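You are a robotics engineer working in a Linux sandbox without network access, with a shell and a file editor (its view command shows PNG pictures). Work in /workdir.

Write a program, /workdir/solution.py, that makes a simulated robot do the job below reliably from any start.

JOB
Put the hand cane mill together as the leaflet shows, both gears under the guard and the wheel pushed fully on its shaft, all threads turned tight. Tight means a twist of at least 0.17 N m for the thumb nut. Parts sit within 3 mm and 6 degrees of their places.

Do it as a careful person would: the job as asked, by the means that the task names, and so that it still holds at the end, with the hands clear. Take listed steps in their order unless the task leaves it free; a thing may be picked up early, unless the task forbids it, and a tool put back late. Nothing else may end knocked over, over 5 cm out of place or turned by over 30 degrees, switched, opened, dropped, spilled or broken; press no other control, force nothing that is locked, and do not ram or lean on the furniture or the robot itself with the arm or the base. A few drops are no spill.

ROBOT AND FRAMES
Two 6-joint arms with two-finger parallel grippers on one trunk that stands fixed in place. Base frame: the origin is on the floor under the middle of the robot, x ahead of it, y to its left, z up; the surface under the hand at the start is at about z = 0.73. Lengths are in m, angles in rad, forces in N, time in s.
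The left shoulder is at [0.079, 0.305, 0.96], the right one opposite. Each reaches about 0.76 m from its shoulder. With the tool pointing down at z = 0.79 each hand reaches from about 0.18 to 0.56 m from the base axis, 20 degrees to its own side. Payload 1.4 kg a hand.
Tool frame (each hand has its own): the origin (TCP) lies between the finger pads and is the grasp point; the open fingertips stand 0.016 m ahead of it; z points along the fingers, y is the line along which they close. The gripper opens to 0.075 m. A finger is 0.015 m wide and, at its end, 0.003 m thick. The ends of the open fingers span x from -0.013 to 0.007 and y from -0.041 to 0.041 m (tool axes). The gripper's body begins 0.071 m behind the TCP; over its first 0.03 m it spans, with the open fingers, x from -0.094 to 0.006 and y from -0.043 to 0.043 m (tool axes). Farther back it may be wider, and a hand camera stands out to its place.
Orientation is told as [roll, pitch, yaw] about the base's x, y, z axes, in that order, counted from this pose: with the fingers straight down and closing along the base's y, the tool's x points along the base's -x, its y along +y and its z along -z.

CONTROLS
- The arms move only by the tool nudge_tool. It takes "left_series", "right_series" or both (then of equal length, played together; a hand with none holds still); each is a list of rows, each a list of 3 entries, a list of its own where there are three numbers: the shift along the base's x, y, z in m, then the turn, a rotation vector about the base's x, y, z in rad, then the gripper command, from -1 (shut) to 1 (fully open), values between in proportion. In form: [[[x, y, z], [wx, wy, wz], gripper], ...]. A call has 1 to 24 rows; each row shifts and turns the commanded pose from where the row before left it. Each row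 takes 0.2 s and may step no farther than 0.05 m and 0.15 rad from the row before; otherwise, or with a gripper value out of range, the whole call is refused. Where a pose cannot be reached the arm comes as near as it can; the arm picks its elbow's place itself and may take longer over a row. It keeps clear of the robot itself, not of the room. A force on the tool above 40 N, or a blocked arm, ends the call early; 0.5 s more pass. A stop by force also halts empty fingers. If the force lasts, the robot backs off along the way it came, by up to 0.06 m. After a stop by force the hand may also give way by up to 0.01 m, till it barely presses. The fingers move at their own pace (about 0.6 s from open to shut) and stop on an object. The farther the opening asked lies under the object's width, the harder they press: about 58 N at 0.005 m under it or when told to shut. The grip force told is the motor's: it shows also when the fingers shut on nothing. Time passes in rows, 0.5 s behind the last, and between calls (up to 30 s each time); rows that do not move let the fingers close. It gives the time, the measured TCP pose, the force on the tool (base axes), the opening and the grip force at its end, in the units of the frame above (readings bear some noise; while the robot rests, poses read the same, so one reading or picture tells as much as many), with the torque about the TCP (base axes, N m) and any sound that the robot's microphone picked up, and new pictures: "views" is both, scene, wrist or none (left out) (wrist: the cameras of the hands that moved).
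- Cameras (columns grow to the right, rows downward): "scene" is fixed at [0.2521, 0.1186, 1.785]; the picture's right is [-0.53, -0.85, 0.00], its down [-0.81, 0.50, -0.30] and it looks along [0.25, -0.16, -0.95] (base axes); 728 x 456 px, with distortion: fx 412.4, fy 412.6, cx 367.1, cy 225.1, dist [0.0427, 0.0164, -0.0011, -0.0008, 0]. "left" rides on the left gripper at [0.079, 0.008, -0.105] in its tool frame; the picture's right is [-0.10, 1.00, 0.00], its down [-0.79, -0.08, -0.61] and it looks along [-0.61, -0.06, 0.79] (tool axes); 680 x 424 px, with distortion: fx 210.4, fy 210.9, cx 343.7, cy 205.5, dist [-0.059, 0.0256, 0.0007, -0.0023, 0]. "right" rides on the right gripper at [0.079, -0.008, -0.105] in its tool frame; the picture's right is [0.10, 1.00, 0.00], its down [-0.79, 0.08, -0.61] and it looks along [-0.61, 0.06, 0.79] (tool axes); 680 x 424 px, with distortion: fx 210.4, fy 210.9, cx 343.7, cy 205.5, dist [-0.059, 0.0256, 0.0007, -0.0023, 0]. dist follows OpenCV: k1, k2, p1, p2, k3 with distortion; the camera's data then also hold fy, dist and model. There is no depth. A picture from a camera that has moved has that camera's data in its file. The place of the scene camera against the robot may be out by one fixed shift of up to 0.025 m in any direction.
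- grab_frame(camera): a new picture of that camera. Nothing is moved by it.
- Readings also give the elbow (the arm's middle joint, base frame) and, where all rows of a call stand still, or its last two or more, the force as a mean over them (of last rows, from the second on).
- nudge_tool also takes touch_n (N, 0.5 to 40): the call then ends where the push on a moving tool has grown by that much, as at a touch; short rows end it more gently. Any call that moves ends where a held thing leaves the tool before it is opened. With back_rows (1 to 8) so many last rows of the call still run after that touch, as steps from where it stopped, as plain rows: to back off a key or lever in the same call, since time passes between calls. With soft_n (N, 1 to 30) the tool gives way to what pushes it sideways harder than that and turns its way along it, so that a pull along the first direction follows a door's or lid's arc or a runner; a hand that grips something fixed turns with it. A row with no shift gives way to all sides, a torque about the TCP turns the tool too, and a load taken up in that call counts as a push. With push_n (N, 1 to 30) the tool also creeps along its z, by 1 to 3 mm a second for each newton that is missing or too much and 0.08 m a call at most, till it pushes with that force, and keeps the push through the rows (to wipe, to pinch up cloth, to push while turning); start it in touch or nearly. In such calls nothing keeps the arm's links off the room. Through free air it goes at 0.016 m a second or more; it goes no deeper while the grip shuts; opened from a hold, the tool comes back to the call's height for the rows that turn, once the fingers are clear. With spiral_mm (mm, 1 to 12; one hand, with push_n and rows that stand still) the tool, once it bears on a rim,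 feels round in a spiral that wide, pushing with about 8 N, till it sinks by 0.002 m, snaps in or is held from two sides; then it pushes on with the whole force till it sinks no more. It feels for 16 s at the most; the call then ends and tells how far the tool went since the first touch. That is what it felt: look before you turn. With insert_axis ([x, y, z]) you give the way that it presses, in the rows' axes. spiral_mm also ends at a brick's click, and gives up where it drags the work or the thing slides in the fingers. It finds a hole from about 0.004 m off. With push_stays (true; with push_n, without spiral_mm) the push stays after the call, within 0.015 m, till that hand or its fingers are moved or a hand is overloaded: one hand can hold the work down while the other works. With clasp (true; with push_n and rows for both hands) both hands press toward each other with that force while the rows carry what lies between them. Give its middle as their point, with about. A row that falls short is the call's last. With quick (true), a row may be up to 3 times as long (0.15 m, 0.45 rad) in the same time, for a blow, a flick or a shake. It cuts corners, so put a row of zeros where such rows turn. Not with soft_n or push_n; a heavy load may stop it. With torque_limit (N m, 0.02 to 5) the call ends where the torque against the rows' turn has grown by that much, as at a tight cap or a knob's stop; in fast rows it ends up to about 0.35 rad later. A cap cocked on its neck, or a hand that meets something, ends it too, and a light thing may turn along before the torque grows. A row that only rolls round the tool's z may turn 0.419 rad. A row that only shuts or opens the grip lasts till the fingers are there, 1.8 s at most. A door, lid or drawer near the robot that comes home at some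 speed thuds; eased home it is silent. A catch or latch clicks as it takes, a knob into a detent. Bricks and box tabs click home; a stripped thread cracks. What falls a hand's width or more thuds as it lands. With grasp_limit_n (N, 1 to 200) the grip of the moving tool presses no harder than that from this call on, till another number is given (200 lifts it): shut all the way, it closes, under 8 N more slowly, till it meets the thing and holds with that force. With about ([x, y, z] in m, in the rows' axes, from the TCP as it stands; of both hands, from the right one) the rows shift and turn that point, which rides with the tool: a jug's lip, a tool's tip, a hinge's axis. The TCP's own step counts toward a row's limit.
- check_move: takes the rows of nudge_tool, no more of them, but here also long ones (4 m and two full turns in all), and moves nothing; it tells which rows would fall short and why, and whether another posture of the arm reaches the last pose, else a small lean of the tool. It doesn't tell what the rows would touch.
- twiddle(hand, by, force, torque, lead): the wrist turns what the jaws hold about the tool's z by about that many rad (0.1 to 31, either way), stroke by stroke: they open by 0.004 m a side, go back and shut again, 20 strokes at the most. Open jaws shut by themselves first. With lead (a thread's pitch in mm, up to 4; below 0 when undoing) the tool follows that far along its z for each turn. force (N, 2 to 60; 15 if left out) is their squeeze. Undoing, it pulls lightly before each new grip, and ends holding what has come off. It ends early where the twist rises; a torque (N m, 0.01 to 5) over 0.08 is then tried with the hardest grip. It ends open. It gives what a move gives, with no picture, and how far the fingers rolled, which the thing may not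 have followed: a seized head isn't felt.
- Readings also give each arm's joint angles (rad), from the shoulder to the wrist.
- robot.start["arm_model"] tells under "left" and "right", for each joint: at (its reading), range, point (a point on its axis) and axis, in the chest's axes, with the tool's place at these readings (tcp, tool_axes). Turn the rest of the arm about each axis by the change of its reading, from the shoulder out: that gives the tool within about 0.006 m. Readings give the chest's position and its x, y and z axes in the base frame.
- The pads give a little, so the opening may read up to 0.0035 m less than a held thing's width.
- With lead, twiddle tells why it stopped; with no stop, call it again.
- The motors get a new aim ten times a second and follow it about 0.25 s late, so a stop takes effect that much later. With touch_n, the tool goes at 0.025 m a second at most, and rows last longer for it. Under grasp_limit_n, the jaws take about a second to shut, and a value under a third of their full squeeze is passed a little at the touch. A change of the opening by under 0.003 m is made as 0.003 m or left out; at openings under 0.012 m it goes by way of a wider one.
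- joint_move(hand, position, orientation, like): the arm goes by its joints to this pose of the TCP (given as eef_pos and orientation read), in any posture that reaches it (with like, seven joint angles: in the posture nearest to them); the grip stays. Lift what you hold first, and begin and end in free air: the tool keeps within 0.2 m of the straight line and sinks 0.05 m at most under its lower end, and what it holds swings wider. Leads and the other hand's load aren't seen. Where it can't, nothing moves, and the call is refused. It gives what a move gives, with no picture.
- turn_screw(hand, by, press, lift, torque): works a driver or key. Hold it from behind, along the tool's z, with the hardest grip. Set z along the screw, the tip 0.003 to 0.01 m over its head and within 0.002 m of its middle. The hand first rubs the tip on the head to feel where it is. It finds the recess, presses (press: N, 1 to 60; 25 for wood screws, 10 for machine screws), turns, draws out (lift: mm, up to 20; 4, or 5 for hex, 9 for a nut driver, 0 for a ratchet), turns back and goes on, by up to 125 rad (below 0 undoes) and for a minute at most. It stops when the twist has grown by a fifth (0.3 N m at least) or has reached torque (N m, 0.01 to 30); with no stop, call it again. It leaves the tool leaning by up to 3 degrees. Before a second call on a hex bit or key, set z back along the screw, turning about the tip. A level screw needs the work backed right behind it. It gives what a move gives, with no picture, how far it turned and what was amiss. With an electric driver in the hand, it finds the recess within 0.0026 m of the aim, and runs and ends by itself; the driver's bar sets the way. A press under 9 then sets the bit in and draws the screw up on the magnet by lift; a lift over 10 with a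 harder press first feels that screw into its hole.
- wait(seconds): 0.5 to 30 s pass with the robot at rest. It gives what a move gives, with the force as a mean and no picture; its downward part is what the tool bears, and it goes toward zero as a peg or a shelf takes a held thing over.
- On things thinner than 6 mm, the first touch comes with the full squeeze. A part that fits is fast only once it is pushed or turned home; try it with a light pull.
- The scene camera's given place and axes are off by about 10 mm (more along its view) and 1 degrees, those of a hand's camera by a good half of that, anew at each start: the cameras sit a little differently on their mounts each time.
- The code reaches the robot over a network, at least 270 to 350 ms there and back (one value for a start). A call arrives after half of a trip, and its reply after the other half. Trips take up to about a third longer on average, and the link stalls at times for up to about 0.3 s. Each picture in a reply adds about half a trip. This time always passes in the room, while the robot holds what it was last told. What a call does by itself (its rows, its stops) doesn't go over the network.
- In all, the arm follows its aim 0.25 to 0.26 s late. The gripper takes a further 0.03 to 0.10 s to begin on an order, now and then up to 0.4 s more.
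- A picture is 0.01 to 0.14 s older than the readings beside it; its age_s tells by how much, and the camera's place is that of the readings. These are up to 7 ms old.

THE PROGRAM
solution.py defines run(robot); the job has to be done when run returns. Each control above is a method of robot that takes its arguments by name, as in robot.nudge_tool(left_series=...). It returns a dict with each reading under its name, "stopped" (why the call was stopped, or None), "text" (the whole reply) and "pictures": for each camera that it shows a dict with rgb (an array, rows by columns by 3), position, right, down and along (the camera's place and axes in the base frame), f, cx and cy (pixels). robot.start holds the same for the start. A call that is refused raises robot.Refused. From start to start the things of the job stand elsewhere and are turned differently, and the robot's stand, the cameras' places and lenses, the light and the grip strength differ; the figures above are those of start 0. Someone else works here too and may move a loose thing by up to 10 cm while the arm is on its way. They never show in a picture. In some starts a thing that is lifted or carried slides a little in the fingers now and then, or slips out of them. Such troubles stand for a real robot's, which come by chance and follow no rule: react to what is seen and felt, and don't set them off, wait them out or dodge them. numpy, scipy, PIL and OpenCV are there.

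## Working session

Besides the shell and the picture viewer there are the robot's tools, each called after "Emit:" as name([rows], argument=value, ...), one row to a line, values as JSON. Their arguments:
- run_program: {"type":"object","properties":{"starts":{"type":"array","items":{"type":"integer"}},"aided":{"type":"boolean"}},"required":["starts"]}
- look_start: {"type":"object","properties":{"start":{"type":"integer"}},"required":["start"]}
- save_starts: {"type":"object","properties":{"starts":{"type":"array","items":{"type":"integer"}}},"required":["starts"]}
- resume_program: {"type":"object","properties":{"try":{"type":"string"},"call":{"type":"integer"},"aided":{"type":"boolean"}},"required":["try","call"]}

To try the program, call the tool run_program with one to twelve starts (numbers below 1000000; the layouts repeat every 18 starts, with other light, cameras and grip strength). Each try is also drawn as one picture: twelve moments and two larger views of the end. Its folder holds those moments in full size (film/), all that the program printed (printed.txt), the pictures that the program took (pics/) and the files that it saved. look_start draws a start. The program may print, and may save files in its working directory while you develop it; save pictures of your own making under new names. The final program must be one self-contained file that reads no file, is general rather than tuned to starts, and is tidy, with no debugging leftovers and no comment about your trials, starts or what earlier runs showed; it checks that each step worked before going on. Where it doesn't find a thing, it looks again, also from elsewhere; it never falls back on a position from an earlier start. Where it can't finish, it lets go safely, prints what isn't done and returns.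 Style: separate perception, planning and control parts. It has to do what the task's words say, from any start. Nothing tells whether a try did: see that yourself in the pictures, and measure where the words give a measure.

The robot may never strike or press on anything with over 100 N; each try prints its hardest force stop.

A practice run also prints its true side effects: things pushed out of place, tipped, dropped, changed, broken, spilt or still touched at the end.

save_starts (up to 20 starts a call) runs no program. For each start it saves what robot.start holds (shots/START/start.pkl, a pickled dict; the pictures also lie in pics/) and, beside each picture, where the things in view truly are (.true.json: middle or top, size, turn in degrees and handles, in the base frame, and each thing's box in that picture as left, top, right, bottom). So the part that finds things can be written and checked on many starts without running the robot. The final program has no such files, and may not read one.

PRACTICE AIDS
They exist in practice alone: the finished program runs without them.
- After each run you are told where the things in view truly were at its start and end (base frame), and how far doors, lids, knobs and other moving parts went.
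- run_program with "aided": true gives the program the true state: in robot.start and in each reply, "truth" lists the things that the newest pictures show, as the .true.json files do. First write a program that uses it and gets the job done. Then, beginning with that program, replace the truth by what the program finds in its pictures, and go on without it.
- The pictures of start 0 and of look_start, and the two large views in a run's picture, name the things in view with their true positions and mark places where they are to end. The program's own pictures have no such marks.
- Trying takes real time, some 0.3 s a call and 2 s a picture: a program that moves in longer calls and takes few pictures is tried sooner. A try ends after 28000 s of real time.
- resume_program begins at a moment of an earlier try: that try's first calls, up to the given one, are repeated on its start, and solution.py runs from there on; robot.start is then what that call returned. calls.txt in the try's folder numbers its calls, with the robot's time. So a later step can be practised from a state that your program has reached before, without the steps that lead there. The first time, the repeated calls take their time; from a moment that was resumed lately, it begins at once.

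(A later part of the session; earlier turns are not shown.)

```bash
cd /workdir; sed -n 1,519p src/i_skills.py
```

```text
# ======================================================================================
# Control: looking
# ======================================================================================
class Looker:
    """Moves the hands' cameras about to learn where things are."""

    def __init__(self, robot):
        self.robot, self.world = robot, World(robot.start)
        self.arms = [Arm(robot, self.world, side) for side in SIDES]
        self.shot, self.album = None, []

    def use(self, arm):
        """Gets the other arm out of the way, unless it holds something. If need be, this one makes room first."""
        for other in self.arms:
            if other is not arm and not other.load:
                try:
                    other.park()
                except Trouble:
                    for each in sorted(self.arms, key=lambda each: each is other):
                        if not each.load:
                            each.park()

    def look(self, name, shifts=None, data=None):
        """Takes in a picture, and marks as lost the loose things that it should show but does not."""
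        data = data or self.robot.grab_frame(camera=name)['pictures'][name]
        world, picture = self.world, Picture(data)
        if name == 'scene':
            world.find_layout(name, picture)
        fits = world.look(name, picture, shifts)
        self.shot = Shot(name, picture, world.cameras[name].pose)
        self.album = self.album[-5:] + [(name, data, self.shot.camera)]
        if sum(map(credible, fits.values())) >= 2:
            for body, found in fits.items():
                if body.parent is not world.frame and not body.held and body not in world.trays:
                    body.lost = found.count >= (120 if body is world.frame else 30) and found.score < 0.25
        return fits

    def inspect(self, point, standoff, used=(), shifts=None, arms=None):
        """Looks at a point with a free hand's camera, along a ray unlike those used; gives the fits and the ray."""
        free = [arm for arm in self.arms if not arm.load]
        space = free_space(self.world, free[0].tool if len(free) == 1 else None)
        for arm, T in itertools.islice(viewpoints(arms or free, space, point, standoff, used), 4):
            try:
                self.use(arm)
                if arm.grip < 0.9 and free_space(self.world).hand_gap(arm.tool.pose[None], FULL_OPENING)[0] > 5 * MM:
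                    arm.open(FULL_OPENING)
                arm.travel(T)
            except Trouble:
                continue
            if arm.grip < 0.9:
                arm.open(FULL_OPENING)
            return self.look(arm.side, shifts), unit(point - apply(T, EYE))
        raise Trouble('no camera gets a view of the place')

    def survey(self):
        """Finds the frame, the trays and the parts, and with that how the arms and the cameras are off."""
        world = self.world
        self.look('scene', data=self.robot.start['pictures']['scene'])
        for _ in range(3):
            if any(body.lost for body in [world.frame] + world.trays):
                self.use(None)
                self.look('scene')
        if any(body.lost for body in [world.frame] + world.trays):
            raise Trouble('the frame and the trays are not all in sight')
        for arm, tray in zip(self.arms[::-1], world.trays[::-1]):
            self._calibrate(arm, tray)
        self._turn_frame_right()

    def _calibrate(self, arm, tray):
        """Looks at the arm's tray from several places, till three pictures in a row bear the estimate out."""
        middle, good = tray.pose[:3, 3], 0
        between = (middle + self.world.frame.pose[:3, 3]) / 2
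        for point, standoff in 3 * ((middle, 0.26), (middle, 0.17), (between, 0.24)):
            fits = [found for found in self.inspect(point, standoff, arms=[arm])[0].values() if found.count >= 20]
            good = good + 1 if sum(map(credible, fits)) >= max(len(fits) / 2, 3) else 0
            if good == 3:
                return
            if not good:
                self.world.forget(arm.side)
        raise Trouble(f'the {arm.side} camera does not make out the things on the table')

    def _turn_frame_right(self):
        """The frame's two sides look much alike; keeps the way round that the last pictures bear out better."""
        world, frame = self.world, self.world.frame
        poses, scores = (frame.pose, frame.pose @ pose(R=HALF_TURNS['z'])), np.zeros(2)
        for name, data, camera in self.album:
            view = world.view(name, Picture(data))._replace(camera=camera)
            fits = [fit([view], [(FRAME.shape, SAME)], T, scatter(2, 0.5), [frame]) for T in poses]
            scores += [found.score * found.count ** 0.5 for found in fits]
        if scores[1] > scores[0]:
            frame.reset(None, poses[1], scatter((2, 2, 0.3), (0.05, 0.05, 0.7)))

    def locate_frame(self):
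        frame, used = self.world.frame, []
        self.use(None)
        self.look('scene')
        for standoff in (0.26, 0.2, 0.2):
            if frame.lost:
                raise Trouble('the frame is not to be found')
            used.append(self.inspect(middle_of(frame), standoff, used)[1])
        self.album = self.album[-4:]
        self._turn_frame_right()

    def _hunches(self, body):
        """Yields places where a lost part may be: by the last pictures, by the fixed camera, and then anywhere."""
        world, last = self.world, np.r_[middle_of(body)[:2], TABLE + 0.02]
        if self.shot.name in SIDES:
            fits = world.search(body, self.shot, last, 0.33)
            yield from (apply(found.pose, body.kind.shape.middle) for found in fits[:2] if credible(found))
        yield last
        self.use(None)
        self.look('scene')
        shot = self.shot
        for radius in (0.16, 0.8):
            fits = world.search(body, shot, last, radius)
            yield from (apply(found.pose, body.kind.shape.middle) for found in fits[:3])
        yield from sorted(ground((0.27, 0.75), (-0.52, 0.6), 0.15) + 0.02 * Z, key=lambda point: norm(point - last))

    def locate(self, body):
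        """Finds a lost part, and confirms it from close by."""
        world, kind, seen = self.world, body.kind, []
        for point in self._hunches(body):
            if any(norm(point - other) < 0.04 for other in seen):
                continue
            seen.append(point)
            try:
                ray = self.inspect(point, min(0.06 + 1.6 * kind.shape.radius, 0.19))[1]
                for found in filter(credible, world.search(body, self.shot, point, 0.12)[:1]):
                    world.adopt(body, found)
                    self.inspect(middle_of(body), 0.06 + 0.6 * kind.shape.radius, [ray])
                    body.lost = True
                    if world.identify(self.shot, middle_of(body), body) is body:
                        return
            except Trouble:
                body.lost = True
        raise Trouble(f'the {kind.name} is not to be found')

    def read_shaft(self):
        """Finds how the long roller's hexagon end is turned."""
        world, shaft, used, contrast = self.world, self.world.shaft, [], 0
        for _ in range(3):
            used.append(self.inspect(apply(shaft.pose, 85 * MM * X), 0.07, used)[1])
            contrast = contrast + crease_contrast(world.view(self.shot.name, self.shot.picture), shaft)
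            if len(used) > 1 and contrast.max() > 4 * np.median(contrast):
                break
        spin = pose(R=turns(X, wrap(contrast.argmax() * 2 * DEG, 60 * DEG)))
        shaft.reset(world.frame, shaft.local @ spin, scatter(0.3, (1, 0.1, 0.1)))

    def spot(self, arm, body):
        """Looks at a body that the hand is about to take, and makes sure that it still is where it was."""
        before = body.pose
        found = self.look(arm.side, {body: nudges(body)}).get(body, NO_FIT)
        if found.count >= 30 and not credible(found):
            body.lost = True
        if body.lost or apart(body.kind, before[None], body.pose)[0] > 8 * MM:
            raise Trouble(f'the {body.kind.name} is not where it was')

    def watch(self, arm):
        """Looks at the thing in the hand, which may have slid or slipped out."""
        body = arm.load
        if arm.emptied:
            raise Trouble(f'the {body.kind.name} has slipped out')
        if body.lost:
            return
        body.loosen(scatter(0.08, 0.1))
        found = self.look(arm.side, {body: slips(body)}).get(body, NO_FIT)
        if found.count >= 20 and not credible(found):
            wider = [scatter((s, 3, s), (6, a, 6), body.local[:3, :3]) for s in (6, 12) for a in (15, 35)]
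            found = self.world.measure(arm.side, self.shot.picture, body, wider)
        if found.count >= 20 and found.score < 0.3:
            body.lost = True
            raise Trouble(f'the {body.kind.name} is not in the hand as it was')


# ======================================================================================
# Control: picking, placing, pushing and turning
# ======================================================================================
class Worker(Looker):
    """The hands' skills. Each checks its result and raises Trouble if it has not worked."""

    def close_on(self, body, leg):
        """Brings the hand to a grasp, looking as it comes nearer, and closes the fingers."""
        arm = leg.arm
        openings = [min(ajar(leg.width) + more * MM, FULL_OPENING) for more in (14, 7, 0)]
        opening, out = way_out(arm.chain, free_space(self.world, arm.tool), body.pose @ leg.grasp, openings)
        arm.open(opening)
        arm.travel(shifted(body.pose @ leg.grasp, out))
        self.spot(arm, body)
        arm.settle(shifted(body.pose @ leg.grasp, out), unit(out), 2 * MM)
        outside = arm.tool.pose
        try:
            for share in (0.45, 0.0):
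                arm.glide([shifted(body.pose @ leg.grasp, share * out + 2 * MM * unit(out))])
                if norm(arm.lag()) > 5.5 * MM:
                    raise Trouble(f'the fingers met something on their way to the {body.kind.name}')
                arm.learn(0.5)
                self.spot(arm, body)
            arm.settle(body.pose @ leg.grasp, unit(out), 0.9 * MM, PAD, tries=3)
            arm.open(0)
            askew = abs(arm.tool.opening + PAD_GIVE - leg.width) > 3.2 * MM
            if arm.tool.opening < 0.8 * MM or askew and not leg.slanted:
                arm.open(opening)
                raise Trouble(f'the fingers did not close well on the {body.kind.name}')
        except Trouble:
            arm.glide([outside])
            raise

    def withdraw(self, arm, back=Z):
        """Opens the fingers and draws the hand out into the free air."""
        T = arm.tool.pose
        openings = [min(ajar(arm.tool.opening) + more * MM, FULL_OPENING) for more in (7, 0)]
        opening, out = way_out(arm.chain, free_space(self.world, arm.tool), T, openings, back)
        arm.open(opening)
        if arm.miss(T) > 2 * MM:
            arm.learn(1.0)
            arm.glide([T])
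        arm.glide([shifted(T, out)])

    def carry_frame(self, legs):
        """Carries the frame, which is too heavy for one hand, along the legs' way."""
        frame, holding = self.world.frame, []
        for body in self.world.parts:
            body.move_to(None)
        self.use(None)
        try:
            for leg in legs:
                self.close_on(frame, leg)
                holding.append(leg.arm)
            grasps = [inv(frame.pose) @ arm.tool.pose for arm in self.arms]
            try:
                self._lift_along(grasps, legs[0].goal.way @ inv(legs[0].goal.way[0]) @ frame.pose)
            finally:
                self._lower(grasps)
        finally:
            for arm in holding:
                arm.tool.load, arm.trim, arm.grip = 0.0, np.zeros(6), grip_for(ajar(arm.tool.opening))
            if holding:
                play({arm: [arm.aim] for arm in holding})
            for arm in holding[::-1]:
                self.withdraw(arm)
                self.look(arm.side, {frame: nudges(frame)})

    def _lift_along(self, grasps, way):
        for arm in self.arms:
            arm.tool.load = FRAME.mass / 2
        for stretch in [way[:1]] * 3 + np.array_split(way[1:], 3):
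            glide_together(self.arms, grasps, shifted(stretch, 0.012 * Z))
            for arm in self.arms:
                arm.learn(0.5)

    def _lower(self, grasps):
        def standing():
            T = blend(*[arm.tool.pose @ inv(grasp) for arm, grasp in zip(self.arms, grasps)], 0.5)
            return flat_pose(*T[:2, 3], TABLE, heading(T))

        self.world.frame.reset(None, standing(), scatter((4, 4, 0.3), (0.05, 0.05, 2)))
        way = self.world.frame.pose[None]
        glide_together(self.arms, grasps, way, 0.004)
        for arm in self.arms:
            arm.tool.load, arm.trim = 0.0, np.zeros(6)
        glide_together(self.arms, grasps, way, 0.004)

    def pick(self, body, leg, lift):
        """Takes hold of a part and brings it out along lift, a way that ends where it lies."""
        arm, shifts, support = leg.arm, (lift[::-1] - lift[-1])[1:, :3, 3], body.parent
        self.use(arm)
        self.close_on(body, leg)
        self.world.grasp(body, arm.tool, leg.grasp)
        body.lost, arm.dropped, arm.held_width = leg.slanted, False, arm.tool.opening
        T = arm.tool.pose
        arm.glide([shifted(T, shifts[0])], pace=0.005)
        if norm(arm.lag()) > 11 * MM:
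            self.let_go(arm, support)
            raise Trouble(f'the {body.kind.name} is stuck')
        arm.learn(0.7)
        arm.glide(shifted(T, shifts[1:]))
        self.watch(arm)

    def let_go(self, arm, parent=None, back=Z):
        self.world.release(arm.load, parent)
        arm.relax()
        self.withdraw(arm, back)

    def get_free(self):
        """Lifts each hand that has run into something, and looks at what is there. A load that is caught is let go."""
        for arm in self.arms:
            if arm.blocked:
                arm.blocked = False
                if not arm.back_out(Z, 0.035) and arm.load:
                    arm.load.lost = True
                    self.let_go(arm)
                self.look(arm.side, {self.world.frame: nudges(self.world.frame)})

    def set_down(self, arm, goal):
        """Stands the held thing on the table. If its pose in the hand is unknown, feels for the table from high up."""
        body, way = arm.load, goal.way
        height = (body.kind.shape.radius if body.lost else 0) + 6 * MM
        arm.travel(shifted(way[0], (height - 6 * MM) * Z) @ inv(body.local))
        self.watch(arm)
        corners = apply(way[-1] @ inv(body.local), hand_points(arm.tool.opening, False))
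        if corners[:, 2].min() < TABLE and not body.lost:
            raise Trouble(f'the {body.kind.name} has slid in the fingers')
        start = shifted(way[-1], height * Z) @ inv(body.local)
        try:
            arm.glide([start])
            arm.settle(start, Z, 1.2 * MM)
            arm.advance(start, -Z, 2 * height + 2 * MM, 3.5 * MM, 2.2 * MM)
        finally:
            body.lost |= arm.blocked
        self.let_go(arm)
        body.loosen(scatter(1.5, 2))
        found = self.look(arm.side, {body: [scatter(3, 4)] + nudges(body)}).get(body, NO_FIT)
        if goal.topples or not credible(found):
            body.lost = True

    def insert(self, arm, seat, goal):
        """Puts the held part into its seat, or as near to it as the fingers fit, and lets go."""
        body, frame, lead = arm.load, self.world.frame, np.array(seat.lead) * MM

        def tool_at(offset):
            return frame.pose @ shifted(goal.rest, offset) @ inv(body.local)

        arm.travel(tool_at(lead[0]))
        self.watch(arm)
        if frame.lost:
            raise Trouble('the frame is not where it was')
        arm.settle(tool_at(lead[0]), Z, 1.2 * MM)
        trail, back = [arm.tool.pose], frame.pose[:3, :3] @ unit(lead[-1]) if seat.depth else Z
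        try:
            for corner, onward in zip(lead, lead[1:]):
                self._thread(arm, tool_at, corner, onward)
                trail.append(arm.tool.pose)
            if seat.depth:
                self._enter(arm, seat, goal, tool_at)
            else:
                arm.settle(tool_at(lead[-1]), Z, 1.0 * MM, tries=2)
                arm.glide([tool_at(goal.release)], pace=0.008)
            self.look(arm.side, {body: slips(body)})
        except Trouble:
            if arm.back_out(back, (trail[-1] - arm.tool.pose)[:3, 3] @ back):
                arm.glide(trail[::-1])
                raise
        self.let_go(arm, frame, back)
        drop = (goal.rest - body.local)[2, 3] * goal.release.any()
        body.reset(frame, shifted(body.local, drop * Z), scatter(0.6, 1))
        frame.loosen(scatter((0.3, 0.3, 0), (0, 0, 0.1)))

    def _thread(self, arm, tool_at, corner, onward):
        """Brings the held part from one corner of its way in to the next, trying beside the line if it catches."""
        ahead, length = self.world.frame.pose[:3, :3] @ unit(onward - corner), norm(onward - corner)
        for aside in np.array([0, 1.5, -1.5])[:, None] * MM * unit(np.cross(onward - corner, Z)):
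            arm.settle(tool_at(corner + aside), -ahead, 0.8 * MM, tries=3)
            self.watch(arm)
            if arm.advance(tool_at(corner + aside), ahead, length, 10 * MM, 6 * MM) > length - 7 * MM:
                return
            arm.glide([tool_at(corner)], pace=0.008)
        raise Trouble(f'the {arm.load.kind.name} catches on its way in')

    def _enter(self, arm, seat, goal, tool_at):
        """Gets the held part into the mouth of its seat and down it, trying beside the aim where it stands on the rim.

        After some misses, a jam or a slip, the other hand's camera helps from the side.
        """
        body, frame, out = arm.load, self.world.frame, unit(np.array(seat.lead[-1], float))
        back, across = frame.pose[:3, :3] @ out, aligning(Z, out)[:, :2]
        heights = body.kind.shape.vertices @ (out @ goal.rest[:3, :3])
        nose = body.kind.shape.vertices[heights < heights.min() + 0.1 * MM].mean(0)
        grid = np.array(list(itertools.product(np.arange(-3.4, 3.5, 0.2), repeat=2))) * MM
        hover, remaining = (seat.depth + 2.5) * MM * out, (seat.depth - seat.proud - 6.5) * MM
        used, jams = [], 0
        for attempt in range(15):
            body.unsure |= attempt in (2, 7)
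            if body.unsure or attempt == 0:
                chance = np.exp(-0.5 * (norm(grid) / ((0.8 + attempt / 15) * MM)) ** 2)
            aside = across @ grid[chance.argmax()]
            for _ in range(4 if attempt % 3 == 0 or body.unsure else 2):
                arm.settle(tool_at(hover + aside), back, 0.5 * MM, apply(body.local, nose))
                self.watch(arm)
                if body.unsure:
                    self._glance(body, (nose + body.kind.shape.middle) / 2, used)
                if arm.miss(tool_at(hover + aside), apply(body.local, nose)) < 0.7 * MM:
                    break
            start = tool_at(hover + aside)
            if arm.advance(start, -back, 9 * MM, 4.5 * MM, 3.5 * MM) < 6 * MM:
                tried = (apply(inv(frame.pose) @ body.pose, nose) - apply(goal.rest, nose)) @ across
                chance *= 1 - 0.9 * np.exp(-0.5 * (norm(grid - tried) / (0.55 * MM)) ** 2)
            elif self._slide_home(arm, shifted(start, -9 * MM * back), back, remaining, goal.release):
                return
            else:
                body.unsure, jams = True, jams + 1
                if not arm.back_out(back, (start - arm.tool.pose)[:3, 3] @ back):
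                    return
            arm.glide([shifted(start, 2 * MM * back)], pace=0.005)
            if jams > 2:
                break
        raise Trouble(f'the {body.kind.name} does not go into its seat')

    def _glance(self, body, point, used):
        """Adds a look with the free hand's camera, from a new side, to the holding hand's last look at its part."""
        own, point = self.shot, apply(body.pose, point)
        try:
            used.append(self.inspect(point, 0.09, used[-2:] + [unit(point - own.camera[:3, 3])])[1])
            self.world.triangulate(body, [own, self.shot])
        except Trouble as trouble:
            print(f'No look from the side: {trouble}.')
        body.unsure = False
        self.use(None)

    @staticmethod
    def _slide_home(arm, start, back, depth, release):
        """Goes down a seat to where the part is let go, or else till it touches. Tells whether it got there."""
        distance, gone = depth - norm(release), 0.0
        if distance > 4 * MM:
            gone = arm.advance(start, -back, distance - 2 * MM, 7 * MM, 4 * MM)
        if gone > distance - 9 * MM:
            rest = max(distance - gone, 0) + (0.1 if release.any() else 7) * MM
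            gone += arm.advance(shifted(start, -gone * back), -back, rest, 3.5 * MM, 2.5 * MM)
        return gone > distance - 4 * MM

    def push(self, body, distance, point, direction, across, openings):
        """Pushes a part in the frame along with the fingertips, watching it go. All is told in the frame's axes.

        Where no hand has room for the whole way, it pushes only some of it.
        """
        world, frame, R = self.world, self.world.frame, self.world.frame.pose[:3, :3]
        for way in (distance, distance / 2, distance / 4):
            target, run_up = shifted(body.local, way * direction), way + 6 * MM
            arm, T, opening = pushing_pose(
                self.arms, free_space(world, skip=[body]), body.kind.shape, frame.pose @ target,
                apply(frame.pose, point + way * direction), R @ direction, R @ across, openings, run_up)
            if arm:
                break
        else:
            raise Trouble(f'no hand can push the {body.kind.name}')
        self.use(arm)
        arm.open(opening)
        start = shifted(inv(frame.pose) @ T, -run_up * direction)
        out = way_out(arm.chain, free_space(world, arm.tool), frame.pose @ start, [opening])[1]
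        arm.travel(shifted(frame.pose @ start, out))
        arm.settle(shifted(frame.pose @ start, out), unit(out), 2 * MM)
        for share in (0.4, 0.0):
            self.look(arm.side)
            arm.glide([shifted(frame.pose @ start, share * out)])
        arm.settle(frame.pose @ start, unit(out), 0.7 * MM)
        if arm.pressing:
            arm.blocked = True
            raise Trouble(f'the hand meets something beside the {body.kind.name}')
        start, gone = arm.tool.pose, min(2 * MM + way / 3, 5 * MM)
        for _ in range(14):
            left = (apply(target, body.kind.shape.middle) - apply(body.local, body.kind.shape.middle)) @ direction
            if left < 0.5 * MM or arm.lag() @ R @ direction > 6 * MM:
                break
            step = min(0.6 * left + 0.4 * MM, 10 * MM)
            gone += step
            arm.glide([shifted(start, gone * R @ direction)], pace=0.005)
            body.reset(frame, shifted(body.local, step * direction), scatter(1.5, 1.5))
            self.look(arm.side, {body: [scatter(4, 4)]})
        arm.trim = np.zeros(6)
        T = shifted(arm.tool.pose, -5 * MM * R @ direction)
        arm.glide([T, shifted(T, way_out(arm.chain, free_space(world, arm.tool), T, [opening])[1])])

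    def tighten(self, body, seat):
        """Screws a nut that stands on its stud down, stroke by stroke. Tells whether the thread has taken it.

        At first the fingers hold it so lightly that they slip before the thread is harmed. The last turns go by feel.
        """
        frame = self.world.frame
        arm, R = twisting_pose(self.arms, apply(frame.pose @ body.local, KNOB))

        def height():
            return (body.local - seat.pose)[2, 3]

        def rolled(angles):
            sunk = (STROKE[0] - np.array(angles))[:, None] / (2 * np.pi) * THREAD_PITCH * Z
            return pose(apply(frame.pose @ seat.pose, KNOB + height() * Z) + PAD - sunk, turns(Z, np.array(angles)) @ R)

        self.use(arm)
        arm.open(0.04)
        arm.travel(hovering(arm.chain, rolled(STROKE)[0]))
        arm.settle(hovering(arm.chain, rolled(STROKE)[0]), Z, 2.5 * MM)
        tight = False
        for _ in range(22):
            if not credible(self.look(arm.side, {body: [scatter((0.1, 0.1, 2), 0.1)]}).get(body, NO_FIT)):
                body.lost = True
                break
            arm.glide(rolled(STROKE[:1]))
            arm.settle(rolled(STROKE)[0], Z, 1.2 * MM, tries=2)
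            try:
                if height() < 3 * MM:
                    tight = self._twist_by_feel(arm, rolled)
                else:
                    arm.open(0, squeeze=14)
                    arm.glide(rolled(STROKE), pace=0.02)
            finally:
                arm.open(0.04)
            if tight:
                break
            arm.glide(rolled(STROKE[::-1]), pace=0.02)
            expected = shifted(seat.pose, max(height() - THREAD_PITCH / 2, 0) * Z)
            body.reset(frame, expected, scatter((0.1, 0.1, 0.8), 0.1))
        arm.glide([hovering(arm.chain, arm.tool.pose)])
        if not tight and (body.lost or height() < 3.5 * MM):
            raise Trouble('the thumb nut has not turned tight')
        return tight

    @staticmethod
    def _twist_by_feel(arm, rolled):
        """Makes a stroke with the full grip, in steps that shorten as the twist grows. Tells whether it is tight."""
        arm.open(0)
        angle, twists = STROKE[0], [0.0, 0.0]
        while angle > STROKE[-1] and sorted(twists)[-2] < NUT_TORQUE:
            loose = len(twists) > 3 and max(twists[-2:]) < NUT_TORQUE / 2
            angle = max(angle - (0.3 if loose else 0.1), STROKE[-1])
            arm.glide(rolled([angle]), pace=0.02)
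            twists.append(arm.reply[arm.side + '_torque'][2])
        arm.relax()
        return sorted(twists)[-2] >= NUT_TORQUE
```

```bash
cd /workdir; grep -n "def pushing_pose" -A36 src/g_planner.py; grep -n "def wheel_shape" -A16 src/b_models.py; grep -n "def deviation" -A22 src/*.py; cat dev/full.py; cat dev/wrap.py | head -120; ls runs/036*; 
```

```text
612:def pushing_pose(arms, space, shape, target, point, direction, across, openings, distance):
613-    """The arm, its hand's pose and its opening that end a push at a point of a thing that has then come to target.
614-
615-    The fingertips stand side by side along across. The first of the openings is liked best.
616-    """
617-    ahead = np.c_[np.cross(across, direction), across, direction]
618-    tilted = turns(across, np.arange(-75, 76, 5) * DEG) @ ahead
619-    R = np.concatenate([tilted, tilted @ HALF_TURNS['z']])
620-    tools = pose(point - R @ FINGERTIP, R)
621-    ends = np.array([tools, shifted(tools, -distance * direction)])
622-    costs = np.array([arm.chain.strain(arm.chain.solve(ends)).max(0)
623-                      + 0.1 * np.nan_to_num(norm(arm.chain.solve(tools) - arm.tool.q)) for arm in arms])
624-    costs += 2 * (1 - R[:, :, 2] @ unit(direction - Z)) + 0.15 * RANDOM.random(costs.shape)
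625-    costs = costs + 0.4 * np.arange(len(openings))[:, None, None]
626-    thing, backs, best = space_around(shape, target), np.arange(0, 14, 0.5) * MM, (np.inf, None, None, None)
627-    for o, a, k in zip(*np.unravel_index(np.argsort(costs, axis=None), costs.shape)):
628-        if costs[o, a, k] >= best[0]:
629-            break
630-        clear = thing.hand_gap(shifted(tools[k], -backs[:, None] * direction), openings[o]) > 0
631-        T = shifted(tools[k], -backs[clear.argmax()] * direction)
632-        gap = space.hand_gap(line(T, -distance * direction, 0.008), openings[o]).min()
633-        if clear.any() and costs[o, a, k] + clearance_cost(gap - MM) < best[0]:
634-            best = costs[o, a, k] + clearance_cost(gap - MM), arms[a], T, openings[o]
635-    return best[1:]
636-
637-
638-def reachable_goal(arm, space, kind, goals, grasp, width):
639-    """A good one of the goals for a thing that is already in the hand, or None."""
640-    costs = np.array([goal.cost + 0.2 * RANDOM.random() + posture_costs(arm.chain, goal.way, grasp[None])[0]
641-                      for goal in goals])
642-    free = [(np.inf, -1, None)]
643-    for j in np.argsort(costs):
644-        if costs[j] >= min(free)[0] or len(free) > 16:
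645-            break
646-        goal = goals[j]
647-        if -(goal.way[-1] @ grasp)[:3, 2] @ way_back(goal.way) > np.cos(min(goal.lean + 3 * DEG, np.pi)):
648-            gap = way_gaps(arm.chain, space, kind, goal.way, grasp[None], np.array([width]))[0]
64:def wheel_shape():
65-    a = np.arange(16) * np.pi / 8
66-    section = np.c_[56.2 + 5.85 * np.cos(a), 0 * a, 5.85 + 5.85 * np.sin(a)]
67-    rim = [turned(np.vstack([section, turned(section, 10 * DEG)]), i * 10 * DEG) for i in range(36)]
68-    spokes = [turned(lathe([(4, 10.5), (4, 56.2)], axis=0, at=(0, 0, 5.85), sides=16), i * 60 * DEG) for i in range(6)]
69-    handle = lathe([(7.7, 10.3), (9, 51.7), (6, 58.1)], at=(52.1, 0, 0))
70-    return Shape(painted(RED, rim + spokes + [lathe([(12.5, 0), (12.5, 24)])]) + [(handle, WOOD)],
71-                 [lathe([(7.1, 0), (7.1, 24)], sides=6)])
72-
73-
74-def tray_shape(roller_x, stands):
75-    wood, cuts = [], []
76-    for x in (roller_x - 53.1, roller_x + 53.1):
77-        wood += [box(x - 4.8, x + 4.8, -49, -21, 6, 29), box(x - 4.8, x + 4.8, -49, -43, 29, 37.7),
78-                 box(x - 4.8, x + 4.8, -27, -21, 29, 37.7)]
79-    if stands:
80-        wood += [box(85.5, 110.5, -52.7, -27.7, 6, 21.7), box(66.8, 82.5, 68.6, 123.4, 6, 17.8),
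src/j_job.py:9:def deviation(frame, body, seat):
src/j_job.py-10-    """How a part differs from the nearest like pose of its seat, in the frame's axes."""
src/j_job.py-11-    kind, T = body.kind, inv(frame.pose) @ body.pose
src/j_job.py-12-    rests, spin = seat.pose @ kind.twins, Z if kind is WHEEL else kind.spin
src/j_job.py-13-    rest = rests[np.argmax(np.einsum('kij,ij->k', rests[:, :3, :3], T[:3, :3]))]
src/j_job.py-14-    if spin is not None:
src/j_job.py-15-        rest = pose(rest[:3, 3], aligning(T[:3, :3] @ spin, rest[:3, :3] @ spin) @ T[:3, :3])
src/j_job.py-16-    shift = apply(T, kind.shape.middle) - apply(rest, kind.shape.middle)
src/j_job.py-17-    out = unit(np.array(seat.lead[-1], float)) if seat.depth else Z
src/j_job.py-18-    turn = norm(rotvec(rest[:3, :3].T @ T[:3, :3]))
src/j_job.py-19-    return Deviation(rest, shift, shift @ out, norm(shift - shift @ out * out), turn)
src/j_job.py-20-
src/j_job.py-21-
src/j_job.py-22-def is_home(kind, off):
src/j_job.py-23-    """Whether a part is home. A seat guides a part that is fully in, but for the pan, which has play all round."""
src/j_job.py-24-    if kind is PAN:
src/j_job.py-25-        centred = off.aside < 2.1 * MM or norm(off.shift[:2] * (0.3, 1)) < 1.3 * MM
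src/j_job.py-26-        return off.short < 1.6 * MM and off.turn < 3 * DEG and centred
src/j_job.py-27-    return -5 * MM < off.short < 1.9 * MM and off.aside < 3.8 * MM and off.turn < 5 * DEG
src/j_job.py-28-
src/j_job.py-29-
src/j_job.py-30-def is_in_way(body, shape, way):
src/j_job.py-31-    """Whether a thing of that shape would run into the body somewhere along the way."""
RESUME=None
def run(robot):
    w=begin(robot,Job,RESUME)
    try:
        if not RESUME: w.survey();checkpoint(w,'survey');w.place_frame()
        for k,seat in enumerate(LEAFLET):
            if not any(b.seat is seat for b in w.world.parts): checkpoint(w,k);w.install(seat)
        w.review()
    except Exception as e: say(traceback.format_exc());print('failed',repr(e));checkpoint(w,'fail')
    try: w.stand_down();w.look('scene');checkpoint(w,'end')
    except Exception as e: say(traceback.format_exc());print('failed',repr(e))
    finally: print('undone',w.undone());end()
import pickle,time,os,sys,traceback
np.set_printoptions(precision=1,suppress=True,linewidth=200)
U6=np.r_[[1e3]*3,[1/DEG]*3]
class Log:
    rows=[];text=None;calls=0;truth=None;worker=None;t0=time.time();depth=0
def say(*a): print(Log.calls,' '*Log.depth,*a,file=Log.text,flush=True)
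class Spy:
    def __init__(s,robot,start=None): s.r=robot;s.start=start or robot.start;s.Refused=robot.Refused
    def __getattr__(s,n):
        def f(**k):
            Log.calls+=1;r=getattr(s.r,n)(**k)
            if r.get('truth'): Log.truth=r['truth'];Log.carry=bool(Log.worker) and Log.worker.arms[0].tool.load>1;moved(r['truth'])
            if n!='grab_frame':
                Log.rows.append(dict(call=Log.calls,kind=n,args=k,reply={a:b for a,b in r.items() if a!='pictures' and (a!='text' or r['stopped'] or n!='nudge_tool')}))
                snd=[l for l in r['text'].split('\n') if 'sound' in l.lower() or 'heard' in l.lower()]
                snd+=[l for l in r['text'].split('\n') if 'out of reach' in l]
                if r['stopped'] or snd or n!='nudge_tool': say('!!',n,r['stopped'],snd,r.get('fingers rolled',''))
            else: Log.pic=r['pictures']
            return r
        return f
def state(w):
    W=w.world;N=W.estimate.nodes;ix=lambda n:None if n is None else N.index(n)
    plain=lambda o,skip:{k:v for k,v in vars(o).items() if k not in skip}
    return dict(P=W.estimate.covariance.copy(),fl=dict(W.finger_looks),
      nodes=[dict(plain(n,('estimate','chain','parent','kind','seat','rows')),**({} if isinstance(n,Tool) else dict(parent=ix(n.parent))),**(dict(seat=None if n.seat is None else [s is n.seat for s in LEAFLET].index(True)) if isinstance(n,Body) else {})) for n in N],
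      arms=[dict(aim=a.aim,goal=a.goal,trim=a.trim,grip=a.grip,held_width=a.held_width,dropped=a.dropped) for a in w.arms])
def restore(w,s):
    W=w.world;N=W.estimate.nodes;W.finger_looks=dict(s['fl'])
    if 'P' in s: W.estimate.covariance=s['P'].copy()
    for n,d in zip(N,s['nodes']):
        d=dict(d)
        if 'parent' in d: d['parent']=None if d['parent'] is None else N[d['parent']]
        if d.get('seat') is not None: d['seat']=LEAFLET[d['seat']]
        vars(n).update(d)
        if isinstance(n,Tool) and not s.get('old'): n.chain.adjust(n.errors[0])
    for a,d in zip(w.arms,s['arms']): vars(a).update(d)
def truth_rel(w):
    T=Log.truth or [];f=[t for t in T if t['name']=='cane mill frame']
    if not f: return ''
    f=f[0];TF=flat_pose(*f['centre'][:2],TABLE,f['yaw']*DEG)
    return ' '.join(f"{t['name'].split()[-2][:3]}{(apply(inv(TF),t['centre'])*1e3).round().astype(int)}t{t['tilt']}{'y%d'%(t['yaw']-f['yaw']) if 'nut' in t['name'] else ''}" for t in T if t is not f and norm(apply(inv(TF),t['centre'])[:2])<.125)+f" F{f['centre'][:2]}{f['yaw']}"
def checkpoint(w,tag):
    say('TRUTH',truth_rel(w))
    pickle.dump(dict(state=state(w),calls=Log.calls,start=Log.start),open(f'ck_{tag}.pkl','wb'));say('CHECKPOINT',tag,'call',Log.calls,'t',int(time.time()-Log.t0),'cpu',int(time.process_time()))
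def nm(a):
    if isinstance(a,Body): return a.kind.name.replace(' ','_')+str(Log.worker.world.bodies.index(a))
    if isinstance(a,Arm): return a.side
    if isinstance(a,Leg): return f'{a.arm.side} w{a.width*1e3:.0f} g{a.grasp[:3,3]*1e3} z{(a.grasp[:3,2]*100).round().astype(int)} '+('slanted' if a.slanted else 'seat' if a.goal.rest is not None else f'to {a.goal.way[-1][:3,3]*1e3}')
    if isinstance(a,Seat): return a.kind.name
    if isinstance(a,Fit): return f'fit {a.score:.2f}/{a.count}'
    if isinstance(a,np.ndarray): return str(a*1e3) if a.size<7 else ''
    return f'{a:.4g}' if isinstance(a,float) else str(a) if isinstance(a,(str,int)) else ''
def trace(cls,name,after=None,quiet=False):
    f=getattr(cls,name)
    def g(self,*a,**k):
        if not quiet: say(name,*[nm(x) for x in a])
        Log.depth+=1
        try: r=f(self,*a,**k)
        except Trouble as e: say('TROUBLE',name,e);raise
        finally: Log.depth-=1
        if after: after(self,r,*a,**k)
        return r
    setattr(cls,name,g)
def after_look(w,fits,name,shifts=None,data=None):
    s=state(w);del s['P']
    Log.rows.append(dict(call=Log.calls if data is None else 0,kind='look',name=name,state=s,truth=Log.truth,meta={k:v for k,v in (data or Log.pic[name]).items() if k!='rgb'}))
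    B=w.world.bodies
    say('look',name,' '.join(f"{'*' if shifts and b in shifts else ''}{b.kind.name[:3]}{B.index(b)}:{f.score*100:.0f}/{f.count}{'L' if b.lost else ''}{'U' if b.held and b.unsure else ''}" for b,f in fits.items() if f.count>=20 or shifts and b in shifts))
_play=play
def play(aims,**k):
    try: _play(aims,**k)
    finally:
        r=next(iter(aims)).reply
        for a,rows in aims.items(): say(' >',a.side[0],len(rows),'p',a.tool.pose[:3,3]*1e3,'lag',a.lag()*1e3,rotvec(a.chain.tool(a.goal)[:3,:3]@a.chain.tool(a.tool.q)[:3,:3].T)/DEG,'F',np.array(r[a.side+'_ft_force']),'w %.1f'%(a.tool.opening*1e3),'tz %.2f'%r[a.side+'_torque'][2])
if not getattr(Worker,'traced',0):
    Worker.traced=1
    trace(Looker,'look',after_look,True)
    trace(World,'search',lambda w,r,b,*a:say(' ->',*[nm(f)+str(apply(f.pose,b.kind.shape.middle)*1e3) for f in r[:3]]))
    trace(World,'adopt')
    _tri=World.triangulate
    def tri(w,b,shots):
        L=b.local;_tri(w,b,shots);say('triangulate',step_between(L,b.local)*U6)
    World.triangulate=tri
    _srch=Router._search
    def srch(cheapest):
        c,h=_srch(cheapest);say('route',''.join('LR'[k[0]] for k in h),'%.1f'%c);return c,h
    Router._search=staticmethod(srch)
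    trace(Job,'examine',lambda s,r,*a:say('OFF',r.shift*1e3,'%.1f'%(r.turn/DEG)))
    for cls in (Looker,Worker,Job):
        for n,f in list(vars(cls).items()):
            if callable(f) and n not in('look','use','goals','spots','choose','watch','__init__','spot','examine','_hunches','find_strays','undone') and not isinstance(f,staticmethod): trace(cls,n,lambda s,r,*a,**k:r is not None and not isinstance(r,(tuple,dict,list,np.ndarray)) and not callable(r) and say(' =',nm(r) or r))
def moved(T):
    """Logs things that jump while no hand holds them."""
    W=Log.worker.world if Log.worker else None
    held=[middle_of(b) for b in W.parts if b.held] if W else []
    for t in T:
        c=np.array(t['centre']);old=Log.seen.setdefault(t['name'],[])
        d=[norm(c-o) for o in old];many={'half bearing':4,'double bearing':2,'thumb nut':2}.get(t['name'],1)
        if not d or (min(d)>.004 and len(old)<many): old.append(c);continue
        k=int(np.argmin(d))
        if d[k]>.004 and not any(norm(c-h)<.04 for h in held) and not Log.carry: say('MOVED',t['name'],old[k]*1e3,c*1e3,'tilt',t['tilt'])
        if many==1 or d[k]<=.004: old[k]=c
        else: old.append(c)
Log.seen={};Log.carry=False
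def begin(robot,cls,resume=None):
    Log.text=open('log.txt','w');Log.truth=robot.start.get('truth')
    ck=resume and pickle.load(open(resume,'rb'))
    Log.start=ck['start'] if ck else robot.start
    w=Log.worker=cls(Spy(robot,Log.start))
    if ck: restore(w,ck['state']);Log.calls=ck['calls']
    return w
def end():
    pickle.dump(dict(rows=Log.rows,start={k:v for k,v in Log.start.items()}),open('log.pkl','wb'));say('END t',int(time.time()-Log.t0),'cpu',int(time.process_time()))
runs/036_start44:
calls.txt
ck_0.pkl
ck_1.pkl
ck_10.pkl
ck_11.pkl
ck_12.pkl
ck_13.pkl
ck_14.pkl
ck_2.pkl
ck_3.pkl
ck_4.pkl
ck_5.pkl
ck_6.pkl
ck_7.pkl
ck_8.pkl
ck_9.pkl
ck_end.pkl
ck_survey.pkl
film
film.png
log.pkl
log.txt
pics
printed.txt
solution.py

runs/036_start62:
calls.txt
ck_0.pkl
ck_1.pkl
ck_10.pkl
ck_11.pkl
ck_12.pkl
ck_13.pkl
ck_14.pkl
ck_2.pkl
ck_3.pkl
ck_4.pkl
ck_5.pkl
ck_6.pkl
ck_7.pkl
ck_8.pkl
ck_9.pkl
ck_end.pkl
ck_survey.pkl
film
film.png
log.pkl
log.txt
pics
printed.txt
solution.py

runs/036_start64:
calls.txt
ck_0.pkl
ck_1.pkl
ck_10.pkl
ck_11.pkl
ck_12.pkl
ck_13.pkl
ck_14.pkl
ck_2.pkl
ck_3.pkl
ck_4.pkl
ck_5.pkl
ck_6.pkl
ck_7.pkl
ck_8.pkl
ck_9.pkl
ck_end.pkl
ck_survey.pkl
film
film.png
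log.pkl
log.txt
pics
printed.txt
solution.py

runs/036_start66:
calls.txt
ck_0.pkl
ck_1.pkl
ck_10.pkl
ck_11.pkl
ck_12.pkl
ck_13.pkl
ck_14.pkl
ck_2.pkl
ck_3.pkl
ck_4.pkl
ck_5.pkl
ck_6.pkl
ck_7.pkl
ck_8.pkl
ck_9.pkl
ck_end.pkl
ck_survey.pkl
film
film.png
log.pkl
log.txt
pics
printed.txt
solution.py

runs/036_start67:
calls.txt
ck_0.pkl
ck_1.pkl
ck_10.pkl
ck_11.pkl
ck_12.pkl
ck_13.pkl
ck_14.pkl
ck_2.pkl
ck_3.pkl
ck_4.pkl
ck_5.pkl
ck_6.pkl
ck_7.pkl
ck_8.pkl
ck_9.pkl
ck_end.pkl
ck_survey.pkl
film
film.png
log.pkl
log.txt
pics
printed.txt
solution.py

runs/036_start68:
calls.txt
ck_0.pkl
ck_1.pkl
ck_10.pkl
ck_11.pkl
ck_12.pkl
ck_13.pkl
ck_14.pkl
ck_2.pkl
ck_3.pkl
ck_4.pkl
ck_5.pkl
ck_6.pkl
ck_7.pkl
ck_8.pkl
ck_9.pkl
ck_end.pkl
ck_survey.pkl
film
film.png
log.pkl
log.txt
pics
printed.txt
solution.py

runs/036_start71:
calls.txt
ck_0.pkl
ck_1.pkl
ck_10.pkl
ck_11.pkl
ck_12.pkl
ck_13.pkl
ck_14.pkl
ck_2.pkl
ck_3.pkl
ck_4.pkl
ck_5.pkl
ck_6.pkl
ck_7.pkl
ck_8.pkl
ck_9.pkl
ck_end.pkl
ck_survey.pkl
film
film.png
log.pkl
log.txt
pics
printed.txt
solution.py

runs/036_start75:
calls.txt
ck_0.pkl
ck_1.pkl
ck_10.pkl
ck_11.pkl
ck_12.pkl
ck_13.pkl
ck_14.pkl
ck_2.pkl
ck_3.pkl
ck_4.pkl
ck_5.pkl
ck_6.pkl
ck_7.pkl
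ck_8.pkl
ck_9.pkl
ck_end.pkl
ck_survey.pkl
film
film.png
log.pkl
log.txt
pics
printed.txt
solution.py

runs/036_start91:
calls.txt
ck_0.pkl
ck_1.pkl
ck_10.pkl
ck_11.pkl
ck_12.pkl
ck_13.pkl
ck_14.pkl
ck_2.pkl
ck_3.pkl
ck_4.pkl
ck_5.pkl
ck_6.pkl
ck_7.pkl
ck_8.pkl
ck_9.pkl
ck_end.pkl
ck_survey.pkl
film
film.png
log.pkl
log.txt
pics
printed.txt
solution.py
```

```bash
cd /workdir; ls runs | tail -20; grep -n "CHECKPOINT" runs/036_start68/log.txt | tail -5; tail -60 runs/036_start68/log.txt | grep -v MOVED | cut -c1-220
```

```text
033_start36
033_start42
033_start44
033_start46
033_start48
033_start49
033_start52
033_start57
033_start73
034_start49
035_start49
036_start44
036_start62
036_start64
036_start66
036_start67
036_start68
036_start71
036_start75
036_start91
1294:940  CHECKPOINT 11 call 940 t 1663 cpu 202
1530:1171  CHECKPOINT 12 call 1171 t 2053 cpu 216
1635:1239  CHECKPOINT 13 call 1239 t 2153 cpu 229
1749:1316  CHECKPOINT 14 call 1316 t 2250 cpu 243
1877:1398  CHECKPOINT end call 1398 t 2380 cpu 261
1372       > r 3 p [471.2  46.2 824.6] lag [-0.4  0.  -0.1] [-0.4 -0.8  0.3] F [ 4.1 -0.4 -1.2] w 17.3 tz 0.11
1373       > r 3 p [466.2  50.4 825.3] lag [-0.  -0.1 -0.8] [-0.6 -0.5  0.1] F [ 3.7  0.5 -0.7] w 17.3 tz 0.06
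1374       > r 2 p [464.3  52.  825.3] lag [-0.3  0.3 -0.7] [-0.4 -0.7  0. ] F [ 5.2  0.2 -1.2] w 17.3 tz 0.08
1375       > r 2 p [463.2  53.6 825.4] lag [-1.3  0.9 -0.9] [-0.3 -0.4  0. ] F [ 4.8 -2.3 -0.6] w 17.3 tz 0.21
1376       > r 2 p [462.6  54.5 825.7] lag [-3.1  2.  -1.3] [-0.3  0.3  0. ] F [ 6.  -3.3 -0.3] w 17.3 tz 0.26
1377     look right lef1:62/215 rig2:64/195 fra0:69/117 hal13:35/38 jui8:21/27 lon15:40/32 *han17:68/273U
1377     let_go right frame0 [ 750.5 -660.9   -4.4]
1378       > r 2 p [464.1  52.8 826. ] lag [-0.8  0.6 -0.2] [ 0.  -0.   0.2] F [-1.5 -2.   1.2] w 17.3 tz 0.07
1378      withdraw right [ 750.5 -660.9   -4.4]
1379        > r 1 p [463.2  52.7 826.2] lag [ 0.   0.7 -0.3] [ 0.4 -0.5  0.1] F [-2.8 -2.1  0. ] w 31.0 tz 0.01
1380        > r 7 p [492.9  27.1 826.1] lag [ 1.2 -0.8 -0.3] [ 0.2 -0.9  0.7] F [-3.5 -1.   1.3] w 31.0 tz 0.00
1380   get_free
1380   finish hand_wheel17 hand wheel
1380    examine hand_wheel17 hand wheel
1381     look right rig2:74/204 lef1:71/341 fra0:27/186 *han17:75/342
1381     inspect [420.9  27.9 843.2] 0.08  
1382       > r 1 p [489.4  27.4 824.6] lag [3.2 0.2 1.7] [ 0.3 -1.   0.5] F [ 2.8  1.2 -0.1] w 74.9 tz 0.01
1383       > r 13 p [423.5  16.9 920.6] lag [ 0.  -4.2  0.9] [-0.7  0.   0.2] F [2.5 1.6 0.2] w 74.9 tz -0.01
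1384      look right rig2:66/154 fra0:65/95 top16:78/119 fee10:74/78 jui8:63/23 thu14:72/72 lef1:77/215 *han17:68/197
1384    OFF [ 1.1  0.1 -0.5] 0.3
1384    = True
1384  review
1384   install gear guard
1384    get_free
1384    finish gear_guard9 gear guard
1384     examine gear_guard9 gear guard
1385      look right rig2:67/156 han17:68/190 fra0:66/96 top16:79/119 fee10:73/78 jui8:68/24 thu14:71/71 lef1:76/222
1385      inspect [288.7 144.4 819. ] 0.08  
1386        > r 21 p [ 286.  -426.9  968. ] lag [ 0.7 -4.8  0.6] [-0.8 -0.1  0.6] F [ 1.5 -1.4  0.1] w 74.9 tz -0.02
1387        > r 2 p [ 287.4 -431.4  968.2] lag [-0.7 -0.2  0.2] [ 0.   0.3 -0.1] F [-0.8  1.2  0.4] w 74.9 tz 0.03
1388        > l 1 p [280.4 427.3 966.4] lag [-1.  -1.1  2.4] [-0.   0.1 -0.5] F [1.2 0.1 1. ] w 74.9 tz 0.00
1389        > l 15 p [278.4 208.3 862.9] lag [-1.1  0.7  2.1] [-0.3 -0.4  0.1] F [-0.4  0.3  1.3] w 74.9 tz -0.03
1390       look left fra0:61/180 top16:58/211 rig2:68/228 jui8:75/44 han17:74/114 thu6:77/75 lef1:58/358 thu14:59/45 *gea9:67/179
1390     OFF [1.  0.3 0.5] 0.5
1390     = True
1390   install feed chute
1390    get_free
1390    finish feed_chute10 feed chute
1390     examine feed_chute10 feed chute
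1391      look left fra0:59/186 gea9:68/179 top16:60/212 rig2:67/236 jui8:75/44 han17:78/110 thu6:77/76 lef1:58/358 thu14:59/44 *fee10:61/16
1391      inspect [305.6  47.2 785.4] 0.08  
1393        > l 40 p [309.1  33.6 862.1] lag [-0.8 -1.2  1.8] [ 0.2 -0.2 -0.9] F [-2.3  1.4  0.2] w 74.9 tz 0.05
1394       look left fra0:69/31 top16:76/204 gea9:71/103 han17:61/171 thu6:71/94 rig2:56/195 *fee10:68/102
1394     OFF [ 0.3  1.1 -0.1] 1.9
1394     = True
1394   install hand wheel
1394    get_free
1394    finish hand_wheel17 hand wheel
1394     examine hand_wheel17 hand wheel
1395      look left fra0:75/31 top16:75/205 gea9:70/102 fee10:70/101 thu6:71/94 rig2:57/195 *han17:61/169
1395     OFF [0.8 1.3 0.7] 0.4
1395     = True
1395  stand_down
1395   get_free
1395   empty_hands
1397    > l 33 p [279.6 426.4 967. ] lag [-0.2 -0.1  2. ] [-0.2 -0.6 -0.3] F [1.2 1.5 0.9] w 74.9 tz 0.01
1398  look scene lef1:67/312 rig2:67/346 fra0:65/199 gea9:61/56 top16:72/80 han17:63/78 jui8:57/35 fee10:66/39
1398  TRUTH jui[-2 -1 26]t0 hal[ 53   0 124]t180 lon[  6   0 112]t90 gea[-77   0  88]t0 top[ -1   1 148]t0 han[ 98   0 112]t90 fee[  0 -61  55]t2 thu[-53 -24 158]t0y45 thu[ 53  23 158]t0y148 F[0.346, 0.092]-41.0
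1398  CHECKPOINT end call 1398 t 2380 cpu 261
1398  END t 2381 cpu 261
```

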